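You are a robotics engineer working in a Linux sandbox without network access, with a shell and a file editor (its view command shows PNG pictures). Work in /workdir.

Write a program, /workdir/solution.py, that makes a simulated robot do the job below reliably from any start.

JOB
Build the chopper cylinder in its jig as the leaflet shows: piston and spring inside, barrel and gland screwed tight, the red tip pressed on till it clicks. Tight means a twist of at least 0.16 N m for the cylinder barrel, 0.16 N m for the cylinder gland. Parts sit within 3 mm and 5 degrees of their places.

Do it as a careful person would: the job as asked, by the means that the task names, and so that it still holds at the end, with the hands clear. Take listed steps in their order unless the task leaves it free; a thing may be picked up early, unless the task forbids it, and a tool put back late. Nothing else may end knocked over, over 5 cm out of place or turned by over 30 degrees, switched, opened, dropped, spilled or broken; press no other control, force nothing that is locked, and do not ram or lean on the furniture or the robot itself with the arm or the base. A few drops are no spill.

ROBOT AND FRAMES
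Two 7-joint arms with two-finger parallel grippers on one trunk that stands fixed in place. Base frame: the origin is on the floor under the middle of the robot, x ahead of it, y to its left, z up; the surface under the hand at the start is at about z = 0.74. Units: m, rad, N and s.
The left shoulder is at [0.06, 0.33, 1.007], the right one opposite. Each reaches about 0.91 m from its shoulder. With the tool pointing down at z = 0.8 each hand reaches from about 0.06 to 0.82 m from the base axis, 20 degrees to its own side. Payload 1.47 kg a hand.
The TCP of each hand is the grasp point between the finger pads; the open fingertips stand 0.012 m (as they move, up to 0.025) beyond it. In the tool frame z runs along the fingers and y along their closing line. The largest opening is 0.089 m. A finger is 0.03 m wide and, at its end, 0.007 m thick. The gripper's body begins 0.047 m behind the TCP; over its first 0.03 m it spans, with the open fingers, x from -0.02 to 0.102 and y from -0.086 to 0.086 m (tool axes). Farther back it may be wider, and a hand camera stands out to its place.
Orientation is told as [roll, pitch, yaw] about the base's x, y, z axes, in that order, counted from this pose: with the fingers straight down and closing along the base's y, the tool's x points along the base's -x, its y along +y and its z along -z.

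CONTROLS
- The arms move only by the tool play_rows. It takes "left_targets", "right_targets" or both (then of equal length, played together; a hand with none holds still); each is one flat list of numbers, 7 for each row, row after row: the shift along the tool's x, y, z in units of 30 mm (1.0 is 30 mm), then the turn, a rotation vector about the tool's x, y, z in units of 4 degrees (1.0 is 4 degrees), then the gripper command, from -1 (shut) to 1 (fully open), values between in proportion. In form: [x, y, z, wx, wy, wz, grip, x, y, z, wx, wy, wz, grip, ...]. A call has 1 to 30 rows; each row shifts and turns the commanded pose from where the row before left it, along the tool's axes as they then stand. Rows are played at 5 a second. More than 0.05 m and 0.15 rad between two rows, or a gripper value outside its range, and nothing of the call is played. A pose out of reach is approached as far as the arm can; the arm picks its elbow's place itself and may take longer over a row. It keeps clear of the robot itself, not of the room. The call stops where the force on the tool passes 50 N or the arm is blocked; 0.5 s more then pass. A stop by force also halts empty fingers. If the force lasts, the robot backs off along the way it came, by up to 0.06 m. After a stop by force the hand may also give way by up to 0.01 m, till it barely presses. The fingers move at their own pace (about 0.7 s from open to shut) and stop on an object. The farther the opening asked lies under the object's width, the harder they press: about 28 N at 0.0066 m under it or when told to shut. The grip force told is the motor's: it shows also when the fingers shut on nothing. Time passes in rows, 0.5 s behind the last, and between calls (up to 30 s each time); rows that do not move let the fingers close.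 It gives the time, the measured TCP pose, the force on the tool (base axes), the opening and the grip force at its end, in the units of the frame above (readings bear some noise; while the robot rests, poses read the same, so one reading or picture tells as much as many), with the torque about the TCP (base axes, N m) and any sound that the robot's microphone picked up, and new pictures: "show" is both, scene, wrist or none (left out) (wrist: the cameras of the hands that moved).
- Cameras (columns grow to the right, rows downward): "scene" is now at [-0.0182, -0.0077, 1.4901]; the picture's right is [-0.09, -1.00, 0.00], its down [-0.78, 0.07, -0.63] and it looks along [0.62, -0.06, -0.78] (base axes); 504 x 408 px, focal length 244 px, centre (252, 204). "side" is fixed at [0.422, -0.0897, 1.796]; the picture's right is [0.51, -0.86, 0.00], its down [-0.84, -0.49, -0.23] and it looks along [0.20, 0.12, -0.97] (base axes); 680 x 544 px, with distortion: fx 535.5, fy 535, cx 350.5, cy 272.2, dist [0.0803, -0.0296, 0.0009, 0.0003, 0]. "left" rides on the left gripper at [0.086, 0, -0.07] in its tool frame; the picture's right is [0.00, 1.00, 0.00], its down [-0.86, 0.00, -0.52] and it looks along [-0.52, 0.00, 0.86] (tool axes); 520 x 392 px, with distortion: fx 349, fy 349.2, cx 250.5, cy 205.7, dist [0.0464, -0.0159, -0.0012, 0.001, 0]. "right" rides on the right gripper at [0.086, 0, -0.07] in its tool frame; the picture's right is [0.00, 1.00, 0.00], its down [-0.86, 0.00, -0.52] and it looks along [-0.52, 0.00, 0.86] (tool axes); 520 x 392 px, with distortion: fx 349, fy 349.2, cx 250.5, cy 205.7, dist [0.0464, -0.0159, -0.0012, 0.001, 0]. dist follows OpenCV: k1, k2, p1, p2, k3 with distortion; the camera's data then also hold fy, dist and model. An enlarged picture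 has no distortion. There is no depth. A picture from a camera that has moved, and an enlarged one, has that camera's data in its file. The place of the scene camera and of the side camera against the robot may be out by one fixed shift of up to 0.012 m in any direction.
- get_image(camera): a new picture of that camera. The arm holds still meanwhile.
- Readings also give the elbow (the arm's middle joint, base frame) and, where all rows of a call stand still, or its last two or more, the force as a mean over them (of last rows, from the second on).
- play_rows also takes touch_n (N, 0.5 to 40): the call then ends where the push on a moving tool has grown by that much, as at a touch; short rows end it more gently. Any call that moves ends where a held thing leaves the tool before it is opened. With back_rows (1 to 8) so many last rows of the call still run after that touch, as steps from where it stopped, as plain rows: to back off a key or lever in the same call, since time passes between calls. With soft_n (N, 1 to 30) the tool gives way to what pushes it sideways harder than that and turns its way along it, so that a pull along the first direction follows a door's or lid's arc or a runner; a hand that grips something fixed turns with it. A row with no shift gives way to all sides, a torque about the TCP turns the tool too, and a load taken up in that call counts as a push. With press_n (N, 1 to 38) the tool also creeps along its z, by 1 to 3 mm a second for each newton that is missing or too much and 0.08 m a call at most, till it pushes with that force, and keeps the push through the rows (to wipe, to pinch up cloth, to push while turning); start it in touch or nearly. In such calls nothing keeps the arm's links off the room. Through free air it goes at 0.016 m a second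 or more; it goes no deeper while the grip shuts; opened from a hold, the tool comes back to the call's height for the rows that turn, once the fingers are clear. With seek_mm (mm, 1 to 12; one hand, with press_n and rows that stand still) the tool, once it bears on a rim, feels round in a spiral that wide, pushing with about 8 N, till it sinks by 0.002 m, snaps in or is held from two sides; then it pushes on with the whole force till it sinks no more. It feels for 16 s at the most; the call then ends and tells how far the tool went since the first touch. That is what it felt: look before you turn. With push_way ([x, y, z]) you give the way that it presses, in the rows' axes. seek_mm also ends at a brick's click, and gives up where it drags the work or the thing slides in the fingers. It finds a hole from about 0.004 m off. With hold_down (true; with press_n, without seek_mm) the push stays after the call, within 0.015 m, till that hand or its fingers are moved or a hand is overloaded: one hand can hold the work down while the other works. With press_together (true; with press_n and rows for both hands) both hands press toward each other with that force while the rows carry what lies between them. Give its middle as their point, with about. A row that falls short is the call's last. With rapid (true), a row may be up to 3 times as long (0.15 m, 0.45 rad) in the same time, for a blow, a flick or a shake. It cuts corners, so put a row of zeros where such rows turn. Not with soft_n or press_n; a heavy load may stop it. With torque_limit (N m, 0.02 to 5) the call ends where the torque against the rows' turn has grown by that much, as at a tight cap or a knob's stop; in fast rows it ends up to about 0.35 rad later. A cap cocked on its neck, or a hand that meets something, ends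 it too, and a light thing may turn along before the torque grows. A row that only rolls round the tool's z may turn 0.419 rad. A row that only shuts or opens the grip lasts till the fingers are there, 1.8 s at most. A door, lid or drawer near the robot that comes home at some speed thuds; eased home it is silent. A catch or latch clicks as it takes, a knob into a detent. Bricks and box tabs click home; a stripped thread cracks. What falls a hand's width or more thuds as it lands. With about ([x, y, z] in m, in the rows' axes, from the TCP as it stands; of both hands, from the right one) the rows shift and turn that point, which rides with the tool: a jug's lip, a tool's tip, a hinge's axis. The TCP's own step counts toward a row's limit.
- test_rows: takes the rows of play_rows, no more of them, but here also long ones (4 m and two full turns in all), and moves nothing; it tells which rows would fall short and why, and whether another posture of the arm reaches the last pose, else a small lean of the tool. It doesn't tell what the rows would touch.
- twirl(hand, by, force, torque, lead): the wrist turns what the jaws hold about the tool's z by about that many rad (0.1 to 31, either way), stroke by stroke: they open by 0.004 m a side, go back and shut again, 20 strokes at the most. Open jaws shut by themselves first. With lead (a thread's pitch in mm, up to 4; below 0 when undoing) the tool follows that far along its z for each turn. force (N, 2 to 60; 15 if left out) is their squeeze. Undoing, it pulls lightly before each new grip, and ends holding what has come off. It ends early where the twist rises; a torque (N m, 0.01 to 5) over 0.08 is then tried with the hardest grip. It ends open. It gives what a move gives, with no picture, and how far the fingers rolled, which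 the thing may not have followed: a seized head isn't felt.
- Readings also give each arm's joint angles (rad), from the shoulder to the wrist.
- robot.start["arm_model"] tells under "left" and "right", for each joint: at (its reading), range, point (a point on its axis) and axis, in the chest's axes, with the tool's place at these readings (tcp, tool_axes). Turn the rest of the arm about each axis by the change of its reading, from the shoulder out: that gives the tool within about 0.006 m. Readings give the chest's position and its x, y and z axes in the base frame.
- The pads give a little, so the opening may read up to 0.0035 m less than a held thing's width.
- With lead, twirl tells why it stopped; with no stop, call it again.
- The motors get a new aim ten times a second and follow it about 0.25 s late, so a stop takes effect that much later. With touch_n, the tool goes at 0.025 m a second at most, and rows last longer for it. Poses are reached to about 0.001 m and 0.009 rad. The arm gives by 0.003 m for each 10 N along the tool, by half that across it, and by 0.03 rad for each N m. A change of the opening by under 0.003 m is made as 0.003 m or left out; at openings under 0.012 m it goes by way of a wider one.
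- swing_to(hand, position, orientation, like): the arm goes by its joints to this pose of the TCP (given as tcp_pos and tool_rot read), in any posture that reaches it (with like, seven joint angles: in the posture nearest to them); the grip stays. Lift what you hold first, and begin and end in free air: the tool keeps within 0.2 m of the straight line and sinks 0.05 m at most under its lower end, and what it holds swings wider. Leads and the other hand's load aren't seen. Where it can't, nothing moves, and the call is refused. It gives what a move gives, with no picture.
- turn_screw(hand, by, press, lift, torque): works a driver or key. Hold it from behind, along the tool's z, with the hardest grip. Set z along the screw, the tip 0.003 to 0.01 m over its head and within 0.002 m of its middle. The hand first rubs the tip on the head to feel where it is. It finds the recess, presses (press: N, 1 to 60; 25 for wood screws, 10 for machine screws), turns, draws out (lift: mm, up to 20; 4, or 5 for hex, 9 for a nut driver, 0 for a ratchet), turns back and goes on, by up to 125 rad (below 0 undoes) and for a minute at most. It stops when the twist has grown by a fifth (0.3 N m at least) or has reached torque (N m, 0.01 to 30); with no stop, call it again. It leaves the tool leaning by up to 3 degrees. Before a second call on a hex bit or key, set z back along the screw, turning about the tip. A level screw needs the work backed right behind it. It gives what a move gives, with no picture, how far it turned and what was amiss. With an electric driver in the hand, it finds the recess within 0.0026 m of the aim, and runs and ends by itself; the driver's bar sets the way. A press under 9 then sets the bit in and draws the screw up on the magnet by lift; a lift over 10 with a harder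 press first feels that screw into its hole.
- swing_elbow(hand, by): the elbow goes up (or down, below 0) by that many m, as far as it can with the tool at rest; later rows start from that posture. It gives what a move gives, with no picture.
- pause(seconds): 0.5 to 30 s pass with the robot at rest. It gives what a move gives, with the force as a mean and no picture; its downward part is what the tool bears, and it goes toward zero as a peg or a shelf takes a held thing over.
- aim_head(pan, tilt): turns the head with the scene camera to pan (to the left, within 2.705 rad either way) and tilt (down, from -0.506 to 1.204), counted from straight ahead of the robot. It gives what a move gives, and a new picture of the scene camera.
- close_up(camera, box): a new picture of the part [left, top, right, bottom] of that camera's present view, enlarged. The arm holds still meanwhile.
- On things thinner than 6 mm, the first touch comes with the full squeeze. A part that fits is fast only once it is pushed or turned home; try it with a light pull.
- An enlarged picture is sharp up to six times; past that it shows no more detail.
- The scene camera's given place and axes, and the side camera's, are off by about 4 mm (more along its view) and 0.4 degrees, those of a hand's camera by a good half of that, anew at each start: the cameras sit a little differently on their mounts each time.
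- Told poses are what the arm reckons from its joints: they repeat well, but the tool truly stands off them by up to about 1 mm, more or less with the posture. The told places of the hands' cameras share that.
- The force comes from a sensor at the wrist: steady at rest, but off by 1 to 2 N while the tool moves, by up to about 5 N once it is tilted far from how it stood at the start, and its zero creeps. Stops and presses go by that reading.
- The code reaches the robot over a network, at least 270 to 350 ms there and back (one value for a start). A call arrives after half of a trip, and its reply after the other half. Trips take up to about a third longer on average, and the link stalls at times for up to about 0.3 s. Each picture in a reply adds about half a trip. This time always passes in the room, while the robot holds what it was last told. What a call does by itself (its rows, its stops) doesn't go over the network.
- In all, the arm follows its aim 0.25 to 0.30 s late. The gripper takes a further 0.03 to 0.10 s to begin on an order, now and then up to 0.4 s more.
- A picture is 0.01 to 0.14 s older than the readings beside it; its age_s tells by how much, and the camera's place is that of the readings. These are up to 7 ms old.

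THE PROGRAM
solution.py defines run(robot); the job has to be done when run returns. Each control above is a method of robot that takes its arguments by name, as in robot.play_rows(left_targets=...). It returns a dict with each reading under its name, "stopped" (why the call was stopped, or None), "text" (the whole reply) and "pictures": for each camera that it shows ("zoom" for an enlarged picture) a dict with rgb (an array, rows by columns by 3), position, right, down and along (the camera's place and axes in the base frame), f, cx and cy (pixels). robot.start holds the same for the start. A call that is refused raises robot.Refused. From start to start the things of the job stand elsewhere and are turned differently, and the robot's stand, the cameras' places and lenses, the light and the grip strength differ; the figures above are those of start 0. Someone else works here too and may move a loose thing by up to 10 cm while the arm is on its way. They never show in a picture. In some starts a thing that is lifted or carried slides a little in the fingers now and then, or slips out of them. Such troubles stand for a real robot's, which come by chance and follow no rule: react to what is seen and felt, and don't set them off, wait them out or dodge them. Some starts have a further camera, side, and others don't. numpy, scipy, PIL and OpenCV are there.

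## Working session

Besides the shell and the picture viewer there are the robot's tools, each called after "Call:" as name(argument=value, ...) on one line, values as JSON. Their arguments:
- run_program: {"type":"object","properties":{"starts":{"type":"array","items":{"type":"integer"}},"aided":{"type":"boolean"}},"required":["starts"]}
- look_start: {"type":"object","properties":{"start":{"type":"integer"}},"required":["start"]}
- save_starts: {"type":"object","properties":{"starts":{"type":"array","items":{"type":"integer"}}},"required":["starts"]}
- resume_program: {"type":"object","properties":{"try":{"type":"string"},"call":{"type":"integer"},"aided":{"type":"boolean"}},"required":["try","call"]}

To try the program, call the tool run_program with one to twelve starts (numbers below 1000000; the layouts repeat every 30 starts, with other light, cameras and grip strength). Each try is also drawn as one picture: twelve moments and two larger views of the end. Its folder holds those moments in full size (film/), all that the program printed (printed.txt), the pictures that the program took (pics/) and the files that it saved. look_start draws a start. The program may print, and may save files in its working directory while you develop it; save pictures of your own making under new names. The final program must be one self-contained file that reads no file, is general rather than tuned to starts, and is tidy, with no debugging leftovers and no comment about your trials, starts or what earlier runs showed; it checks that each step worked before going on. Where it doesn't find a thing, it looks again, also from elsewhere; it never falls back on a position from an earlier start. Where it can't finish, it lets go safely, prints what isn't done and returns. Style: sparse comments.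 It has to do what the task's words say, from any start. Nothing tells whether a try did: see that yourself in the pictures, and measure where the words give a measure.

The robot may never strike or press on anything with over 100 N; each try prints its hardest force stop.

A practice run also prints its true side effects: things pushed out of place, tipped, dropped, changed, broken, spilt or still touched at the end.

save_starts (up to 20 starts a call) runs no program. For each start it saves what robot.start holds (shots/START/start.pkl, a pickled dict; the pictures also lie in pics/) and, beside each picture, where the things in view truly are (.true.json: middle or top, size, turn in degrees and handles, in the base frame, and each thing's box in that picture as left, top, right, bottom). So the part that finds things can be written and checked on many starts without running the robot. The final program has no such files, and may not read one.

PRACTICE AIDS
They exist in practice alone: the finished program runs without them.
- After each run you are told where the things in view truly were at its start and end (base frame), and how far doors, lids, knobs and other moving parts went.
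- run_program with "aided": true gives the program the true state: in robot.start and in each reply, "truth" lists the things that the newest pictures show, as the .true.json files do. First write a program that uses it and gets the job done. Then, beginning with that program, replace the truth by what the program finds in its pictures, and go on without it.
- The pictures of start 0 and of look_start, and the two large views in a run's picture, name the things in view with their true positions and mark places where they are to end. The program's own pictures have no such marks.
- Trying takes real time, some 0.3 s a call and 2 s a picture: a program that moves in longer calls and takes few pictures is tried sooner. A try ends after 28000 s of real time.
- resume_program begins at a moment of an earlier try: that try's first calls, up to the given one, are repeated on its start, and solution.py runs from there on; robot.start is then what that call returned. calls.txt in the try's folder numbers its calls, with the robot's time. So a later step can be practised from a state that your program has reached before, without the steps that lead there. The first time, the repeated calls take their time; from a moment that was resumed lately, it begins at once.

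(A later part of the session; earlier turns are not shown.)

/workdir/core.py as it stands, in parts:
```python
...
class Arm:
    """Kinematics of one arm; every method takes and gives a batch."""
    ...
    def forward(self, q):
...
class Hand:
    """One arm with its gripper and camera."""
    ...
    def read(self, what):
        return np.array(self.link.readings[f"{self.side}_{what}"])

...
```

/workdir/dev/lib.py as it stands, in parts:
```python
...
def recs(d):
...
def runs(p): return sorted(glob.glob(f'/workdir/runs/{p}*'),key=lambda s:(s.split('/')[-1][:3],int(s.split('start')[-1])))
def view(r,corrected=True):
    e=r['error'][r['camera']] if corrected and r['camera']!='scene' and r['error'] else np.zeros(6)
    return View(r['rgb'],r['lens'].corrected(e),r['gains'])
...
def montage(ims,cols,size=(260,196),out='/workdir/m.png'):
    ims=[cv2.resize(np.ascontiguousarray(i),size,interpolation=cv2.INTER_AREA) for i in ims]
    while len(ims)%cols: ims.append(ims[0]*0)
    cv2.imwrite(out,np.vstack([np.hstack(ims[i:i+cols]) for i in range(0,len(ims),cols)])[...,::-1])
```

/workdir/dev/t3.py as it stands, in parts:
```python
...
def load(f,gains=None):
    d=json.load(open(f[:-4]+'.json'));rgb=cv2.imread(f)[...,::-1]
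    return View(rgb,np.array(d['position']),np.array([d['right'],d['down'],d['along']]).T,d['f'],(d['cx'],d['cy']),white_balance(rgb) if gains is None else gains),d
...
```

```bash
cd /workdir; for s in 0 4 11; do echo == $s; grep -E '^!|^truth|heard' runs/016_start$s/log.txt | cut -c1-150 | awk '!s[$0]++'; done; cd dev; cat > y6.py <<'E'
exec(open('lib.py').read())
for name in ('piston','gland','tip'):
    ims=[]
    for d in runs('016'):
        for r in recs(d):
            if r['tag'].startswith('fallen '+name) and not r['wide']:
                t=r['T'].get(name)
                im=r['rgb'].copy(); cv2.putText(im,f"{r['run'][4:]} {r['n']} tilt {t and t['tilt']}",(5,25),0,0.8,(255,255,0),2); ims.append(im)
    montage(ims,6,(300,226),f'/workdir/m_{name}.png')
E
python3 y6.py
```

```text
== 0
truth {'name': 'piston with rod', 'centre': [0.481, 0.161, 0.751], 'size': [0.031, 0.031, 0.104], 'yaw': 140.0, 'tilt': 96, 'foot_top_z': [0.724, 0.77
truth {'name': 'cylinder gland', 'centre': [0.399, -0.081, 0.762], 'size': [0.044, 0.044, 0.026], 'yaw': -150.0, 'tilt': 90, 'foot_top_z': [0.737, 0.7
truth {'name': 'rod tip', 'centre': [0.485, -0.179, 0.749], 'size': [0.022, 0.022, 0.018], 'yaw': 31.0, 'tilt': 180, 'foot_top_z': [0.74, 0.758], 'n':
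truth None
== 4
truth {'name': 'piston with rod', 'centre': [0.488, -0.007, 0.751], 'size': [0.031, 0.031, 0.104], 'yaw': 146.0, 'tilt': 96, 'foot_top_z': [0.727, 0.7
truth {'name': 'cylinder gland', 'centre': [0.393, -0.124, 0.761], 'size': [0.044, 0.044, 0.026], 'yaw': 30.0, 'tilt': 90, 'foot_top_z': [0.734, 0.788
truth {'name': 'rod tip', 'centre': [0.524, -0.177, 0.749], 'size': [0.022, 0.022, 0.018], 'yaw': -30.0, 'tilt': 180, 'foot_top_z': [0.74, 0.758], 'n'
      [135] 281.4 play_ l n=1  p=[0.3943, -0.1249, 0.8642] F=[-0.2, -0.5, 0.4] Tz=0.03 w=0.0583 heard: thud
truth {'name': 'cylinder gland', 'centre': [0.393, -0.067, 0.753], 'size': [0.044, 0.044, 0.026], 'yaw': 167.0, 'tilt': 0, 'foot_top_z': [0.74, 0.765]
truth {'name': 'rod tip', 'centre': [0.522, -0.119, 0.751], 'size': [0.022, 0.022, 0.018], 'yaw': -60.0, 'tilt': 90, 'foot_top_z': [0.735, 0.766], 'n'
truth {'name': 'piston with rod', 'centre': [0.481, -0.001, 0.792], 'size': [0.031, 0.031, 0.104], 'yaw': 39.0, 'tilt': 0, 'foot_top_z': [0.74, 0.844]
== 11
truth {'name': 'piston with rod', 'centre': [0.48, -0.001, 0.751], 'size': [0.031, 0.031, 0.104], 'yaw': 173.0, 'tilt': 96, 'foot_top_z': [0.727, 0.77
truth {'name': 'cylinder gland', 'centre': [0.406, 0.043, 0.761], 'size': [0.044, 0.044, 0.026], 'yaw': -150.0, 'tilt': 90, 'foot_top_z': [0.734, 0.78
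truth {'name': 'rod tip', 'centre': [0.559, 0.122, 0.751], 'size': [0.022, 0.022, 0.018], 'yaw': -120.0, 'tilt': 90, 'foot_top_z': [0.737, 0.764], 'n'
truth {'name': 'cylinder gland', 'centre': [0.4, 0.041, 0.753], 'size': [0.044, 0.044, 0.026], 'yaw': -106.0, 'tilt': 180, 'foot_top_z': [0.74, 0.765]
truth {'name': 'rod tip', 'centre': [0.56, 0.12, 0.749], 'size': [0.022, 0.022, 0.018], 'yaw': -139.0, 'tilt': 180, 'foot_top_z': [0.74, 0.758], 'n': 
truth {'name': 'piston with rod', 'centre': [0.481, -0.04, 0.792], 'size': [0.031, 0.031, 0.104], 'yaw': 57.0, 'tilt': 0, 'foot_top_z': [0.74, 0.844],
```

View /workdir/m_piston.png

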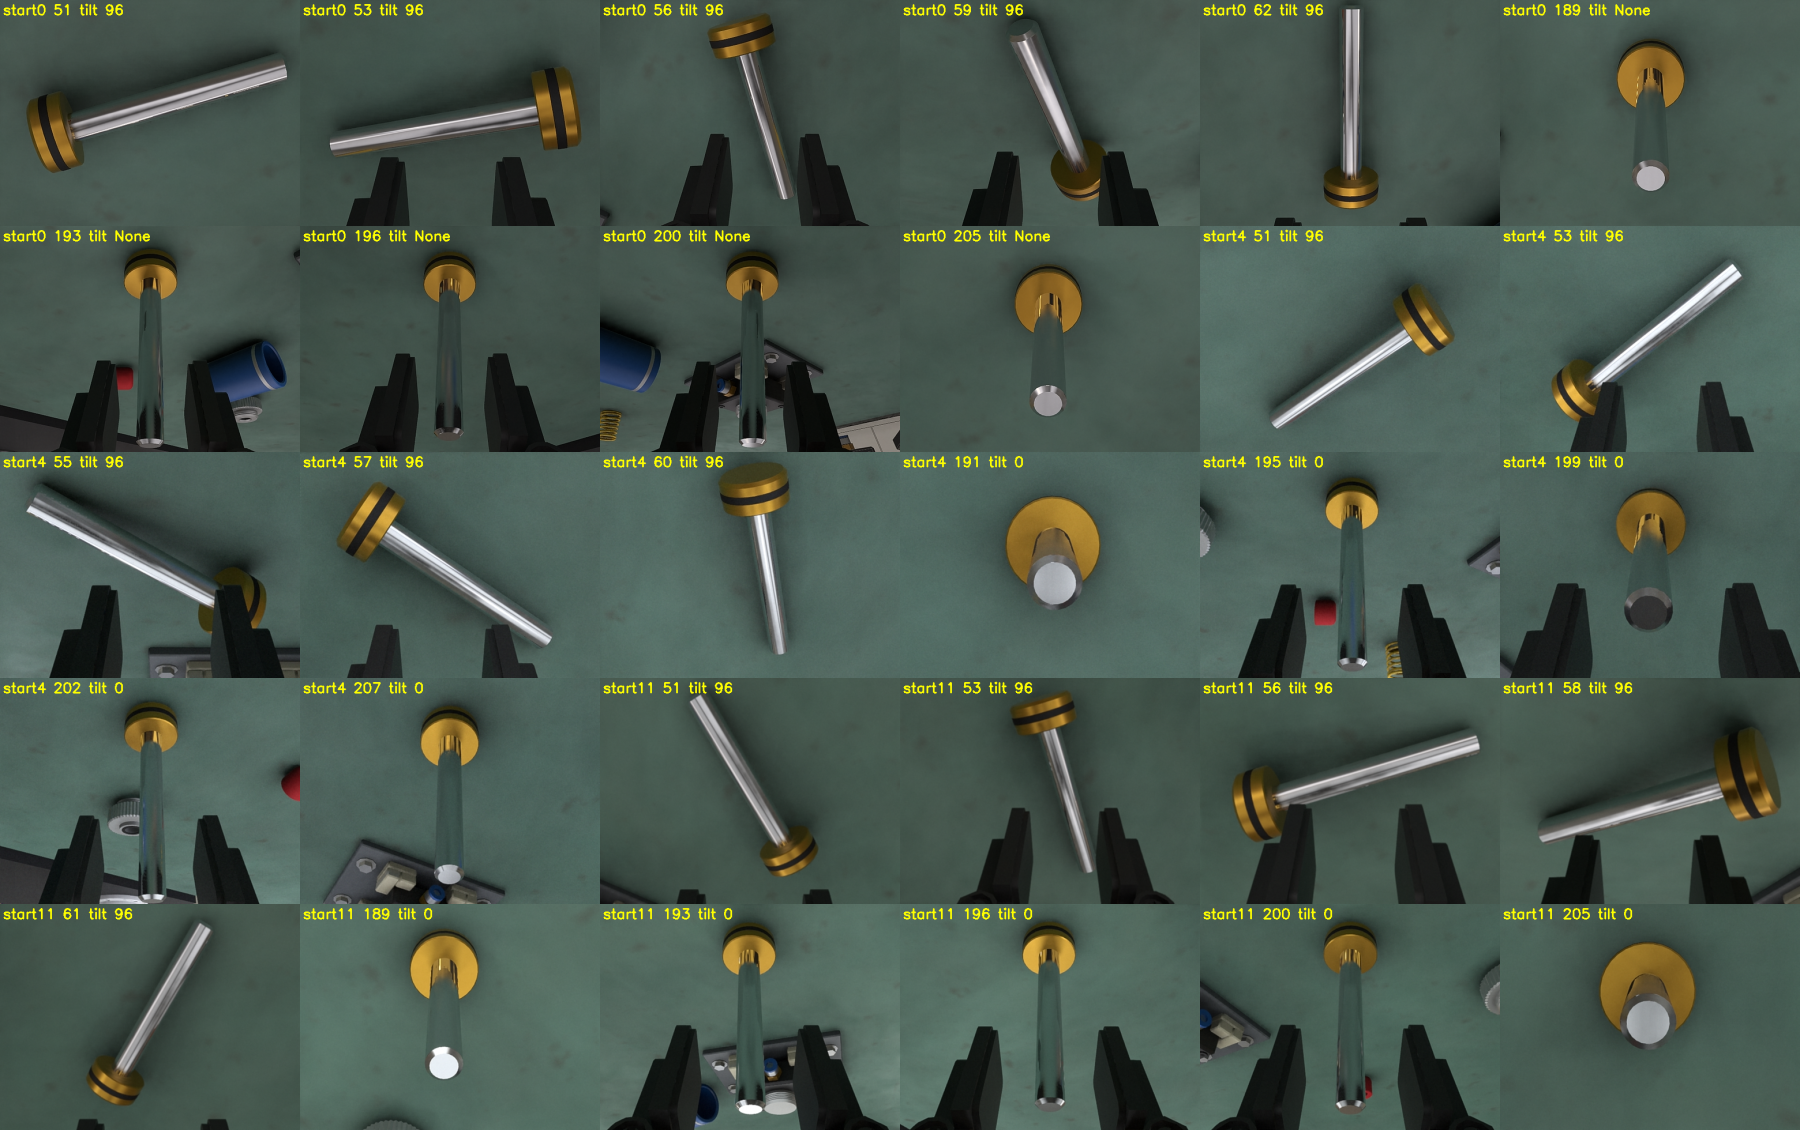

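View /workdir/m_gland.png

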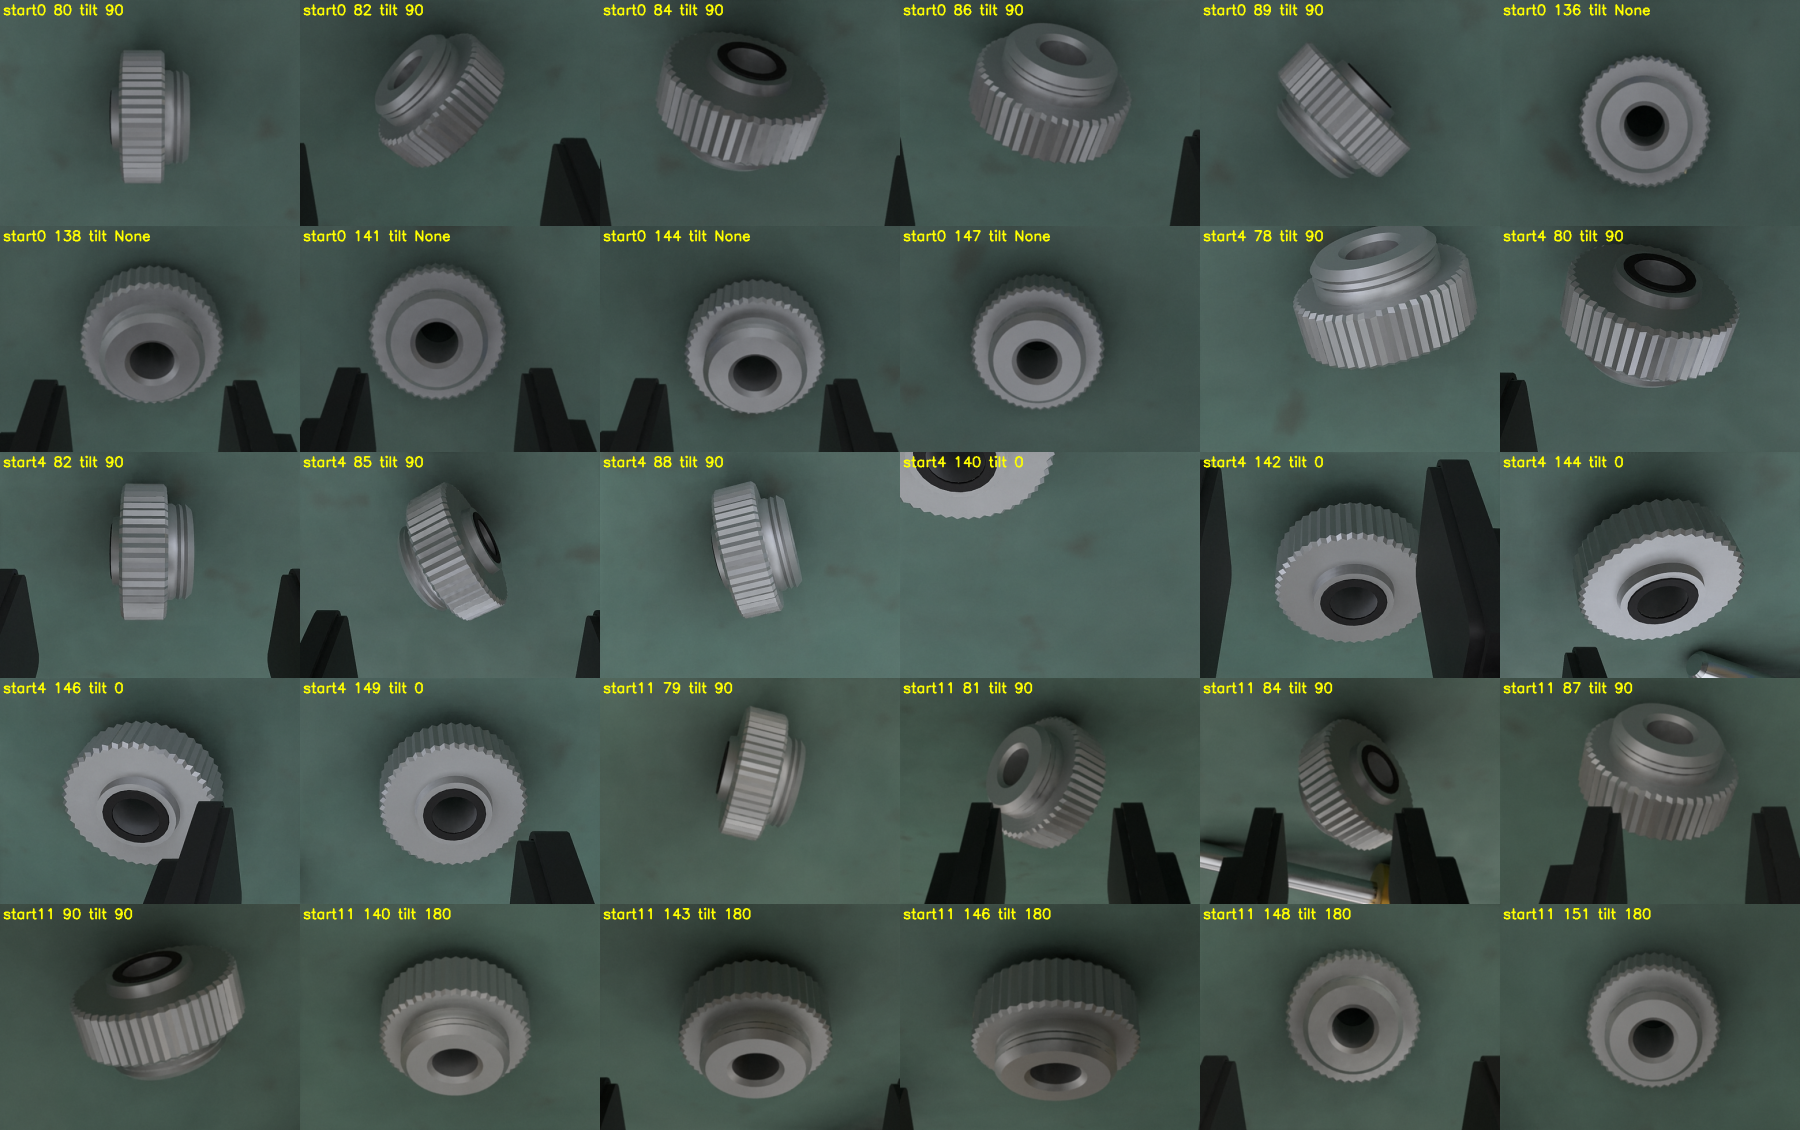

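View /workdir/m_tip.png

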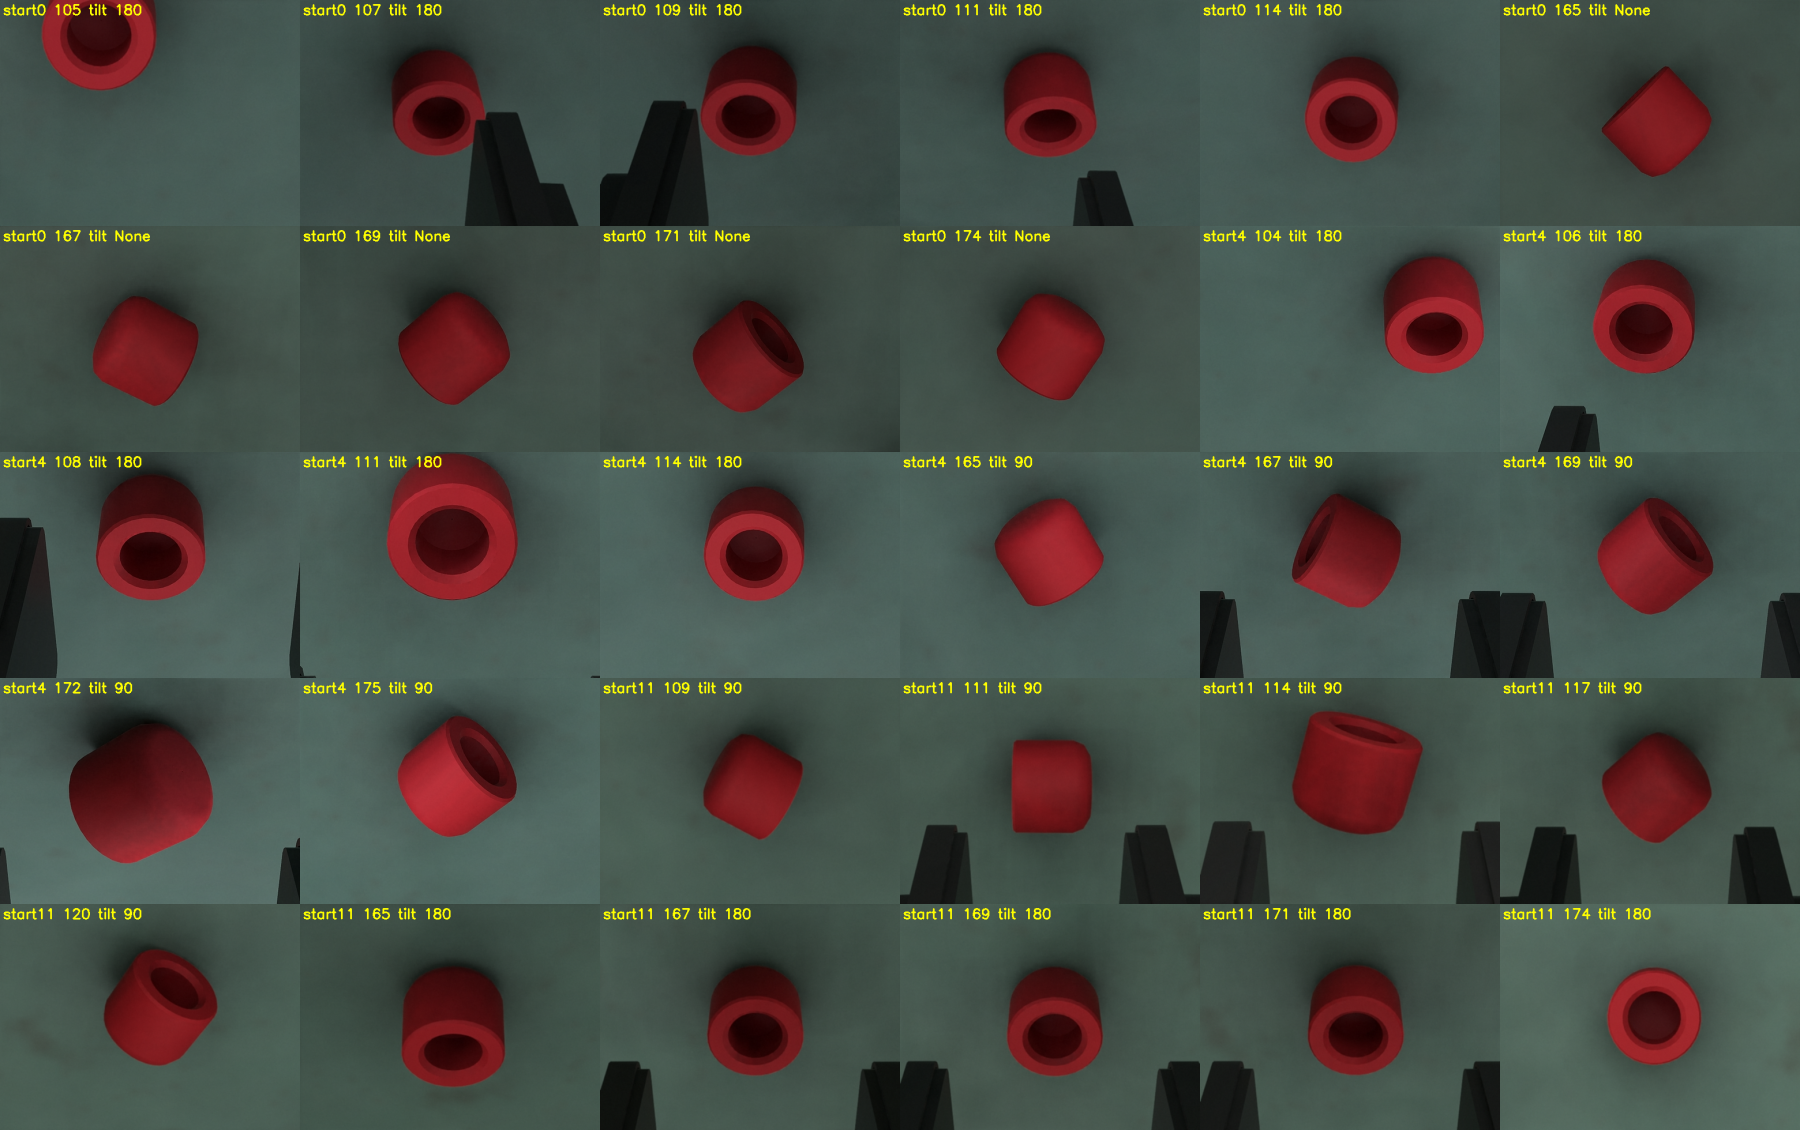

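```bash
cd /workdir; grep -B7 -A3 'thud' runs/016_start4/log.txt | cut -c1-260; grep -h "stopped in row" runs/01[456]*/log.txt | grep "touch_n': 5" | cut -c1-200
```

```text
      [129] 260.6 swing l n=0  p=[0.3952, -0.1223, 0.8728] F=[0.0, -0.4, -0.7] Tz=0.04 w=0.0424 
      refused swing_to it found no way there; nothing moved
      [130] 263.1 play_ l n=3  p=[0.3943, -0.125, 0.8821] F=[0.1, -0.3, -0.6] Tz=0.05 w=0.0424 left hand out of reach, approached as far as the arm can: row 3 (row 3: the arm would meet the other arm; short by 0.005 m and 0.105 rad)
      [131] 264.1 play_ l n=4 {'touch_n': 5} p=[0.3941, -0.1248, 0.8808] F=[0.0, -0.5, -0.5] Tz=0.05 w=0.0424 left hand out of reach, approached as far as the arm can: row 1 (row 1: the arm would meet the other arm; short by 0.025 m and 0.017 rad)
      [132] 271.6 play_ l n=30 {'touch_n': 3} p=[0.3943, -0.1249, 0.8642] F=[-0.2, -0.4, -0.1] Tz=0.03 w=0.0424 
      [133] 278.5 play_ l n=30 {'touch_n': 3} p=[0.3943, -0.1249, 0.8642] F=[-0.1, -0.4, 0.1] Tz=0.04 w=0.0424 
      [134] 280.1 play_ l n=4 {'touch_n': 3} p=[0.3943, -0.1249, 0.8642] F=[0.0, -0.3, -0.3] Tz=0.04 w=0.0424 
      [135] 281.4 play_ l n=1  p=[0.3943, -0.1249, 0.8642] F=[-0.2, -0.5, 0.4] Tz=0.03 w=0.0583 heard: thud
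      [136] 282.4 play_ l n=7  p=[0.3943, -0.1249, 0.8641] F=[0.1, -0.3, 0.4] Tz=0.06 w=0.0583 left hand out of reach, approached as far as the arm can: row 1 (row 1: the arm would meet the other arm; short by 0.029 m and 0.035 rad)
      [137] 285.5 swing l n=0  p=[0.2475, 0.5487, 0.9973] F=[0.0, -0.2, 0.0] Tz=0.0 w=0.0583 
      [138] 289.1 swing r n=0  p=[0.4155, -0.0647, 0.8696] F=[0.2, 0.5, -0.2] Tz=0.02 w=0.0381 
      [41] 75.3 play_ l n=5 {'touch_n': 5} p=[0.7148, 0.2239, 0.7909] F=[-0.5, 0.2, 1.2] Tz=0.03 w=0.064 stopped in row 5 (left hand): the force on the tool changed by as much as was asked; the comman
```

```bash
cd /workdir; grep -h -E "out of reach|refused" runs/01[3456]*/log.txt | cut -c1-250 | sed 's/F=.*w=[0-9.]*//' | head -30; cd dev; cat > y7.py <<'E'
exec(open('lib.py').read())
print([l[:200] for l in open('/workdir/runs/016_start4/calls.txt').read().split('\n')[128:133]])
S=pickle.load(open('/workdir/runs/016_start4/start.pkl','rb'))
for side in('left','right'):
    a=Arm(S['arm_model'][side],np.array(S['chest position']))
    p,R,pts,_=a.forward(np.r_[Hand.PARKED,0][None]); print(side,p,pts[0])
E
python3 y7.py; grep -n "choose_grip gland" ../runs/016_start4/log.txt; grep -A8 -n '\[127\]' ../runs/016_start4/log.txt | cut -c1-200
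```

```text
      refused swing_to it found no way there; nothing moved
! choose_grip: the barrel is out of reach
! pick: the barrel is out of reach
      [39] 72.7 play_ l n=2 {'touch_n': 8} p=[0.5898, 0.0196, 0.9313]  left hand out of reach, approached as far as the arm can: row 2 (row 2: the arm is stretched; short by 0.005 m and 0.0 rad)
! choose_grip: the barrel is out of reach
! pick: the barrel is out of reach
      [42] 76.3 play_ l n=1 {'touch_n': 8} p=[0.5897, 0.0207, 0.9333]  left hand out of reach, approached as far as the arm can: row 1 (row 1: the arm is stretched; short by 0.007 m and 0.0 rad)
! choose_grip: the barrel is out of reach
! pick: the barrel is out of reach
      [45] 80.0 play_ l n=1 {'touch_n': 8} p=[0.5898, 0.022, 0.934]  left hand out of reach, approached as far as the arm can: row 1 (row 1: the arm is stretched; short by 0.006 m and 0.0 rad)
! choose_grip: the barrel is out of reach
! pick: the barrel is out of reach
      [48] 83.8 play_ l n=1 {'touch_n': 8} p=[0.5898, 0.0219, 0.9353]  left hand out of reach, approached as far as the arm can: row 1 (row 1: the arm is stretched; short by 0.005 m and 0.0 rad)
! choose_grip: the barrel is out of reach
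! pick: the barrel is out of reach
      [51] 87.5 play_ l n=1 {'touch_n': 8} p=[0.5896, 0.0231, 0.9378]  left hand out of reach, approached as far as the arm can: row 1 (row 1: the arm is stretched; short by 0.003 m and 0.0 rad)
! choose_grip: the barrel is out of reach
! pick: the barrel is out of reach
      refused swing_to it found no way there; nothing moved
      refused swing_to it found no way there; nothing moved
      refused swing_to it found no way there; nothing moved
      [132] 274.1 play_ l n=7  p=[0.3932, -0.1249, 0.8395]  left hand out of reach, approached as far as the arm can: row 5 (row 5: the arm would meet the other arm; short by 0.008 m and 0.0 rad)
      refused swing_to it found no way there; nothing moved
      [159] 336.1 play_ r n=7  p=[0.3569, 0.1219, 0.7883]  right hand out of reach, approached as far as the arm can: row 3 (row 3: the arm would meet the other arm; short by 0.018 m and 0.0 rad)
      refused swing_to it found no way there; nothing moved
      [75] 160.1 play_ r n=7  p=[0.3605, 0.1076, 0.82]  right hand out of reach, approached as far as the arm can: row 4 (row 4: the arm would meet the other arm; short by 0.004 m and 0.0 rad)
      refused swing_to it found no way there; nothing moved
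      refused swing_to it found no way there; nothing moved
      refused swing_to it found no way there; nothing moved
      refused swing_to it found no way there; nothing moved
['129 260.6 s swing_to', '130 263.1 s play_rows', '131 264.1 s play_rows', '132 271.6 s play_rows', '133 278.5 s play_rows']
87:> choose_grip gland
88:< choose_grip gland (0.2s) right yaw 75.0 lean 21.0 q [0.21 0.79 0.13 1.19 0.26 0.98 2.  ]
94:> choose_grip gland
95:< choose_grip gland (0.2s) right yaw 75.0 lean 21.0 q [0.21 0.79 0.13 1.19 0.26 0.99 2.  ]
183:> choose_grip gland
184:< choose_grip gland (0.1s) left yaw 120.0 lean 18.0 q [ 0.96  0.85 -0.01  0.97 -0.02  1.63 -0.09]
186:> choose_grip gland
187:< choose_grip gland (0.1s) left yaw 120.0 lean 18.0 q [ 0.96  0.85 -0.01  0.97 -0.02  1.63 -0.09]
195:      [127] 256.9 swing l n=0  p=[0.3984, -0.1256, 0.8556] F=[-0.3, -0.3, -0.4] Tz=-0.02 w=0.0424 
196-      refused swing_to it found no way there; nothing moved
197-      [128] 258.9 swing l n=0  p=[0.3968, -0.1206, 0.864] F=[0.1, -0.4, -0.1] Tz=0.04 w=0.0424 
198-      refused swing_to it found no way there; nothing moved
199-      [129] 260.6 swing l n=0  p=[0.3952, -0.1223, 0.8728] F=[0.0, -0.4, -0.7] Tz=0.04 w=0.0424 
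200-      refused swing_to it found no way there; nothing moved
201-      [130] 263.1 play_ l n=3  p=[0.3943, -0.125, 0.8821] F=[0.1, -0.3, -0.6] Tz=0.05 w=0.0424 left hand out of reach, approached as far as the arm can: row 3 (row 3: the arm would meet the other 
202-      [131] 264.1 play_ l n=4 {'touch_n': 5} p=[0.3941, -0.1248, 0.8808] F=[0.0, -0.5, -0.5] Tz=0.05 w=0.0424 left hand out of reach, approached as far as the arm can: row 1 (row 1: the arm would 
203-      [132] 271.6 play_ l n=30 {'touch_n': 3} p=[0.3943, -0.1249, 0.8642] F=[-0.2, -0.4, -0.1] Tz=0.03 w=0.0424 Traceback (most recent call last):
  File "/workdir/dev/y7.py", line 3, in <module>
    S=pickle.load(open('/workdir/runs/016_start4/start.pkl','rb'))
                  ~~~~^^^^^^^^^^^^^^^^^^^^^^^^^^^^^^^^^^^^^^^^^^^
FileNotFoundError: [Errno 2] No such file or directory: '/workdir/runs/016_start4/start.pkl'
```

```bash
cd /workdir/dev; cat > y8.py <<'E'
exec(open('lib.py').read())
ims=[]
for d in runs('016'):
    for r in recs(d):
        if r['tag'].startswith('fallen gland') and not r['wide']:
            v=view(r); im=(r['rgb']*1.3).clip(0,255).astype(np.uint8).copy()
            m=v.masks['grey']&(v.light>70); m2=~v.masks['green']
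            im[m2]=im[m2]*0.6+[0,0,100]; im[m]=im[m]*0.6+[100,0,0]
            ims.append(im)
montage(ims,6,(250,188))
E
python3 y8.py
```

```text
(no output)
```

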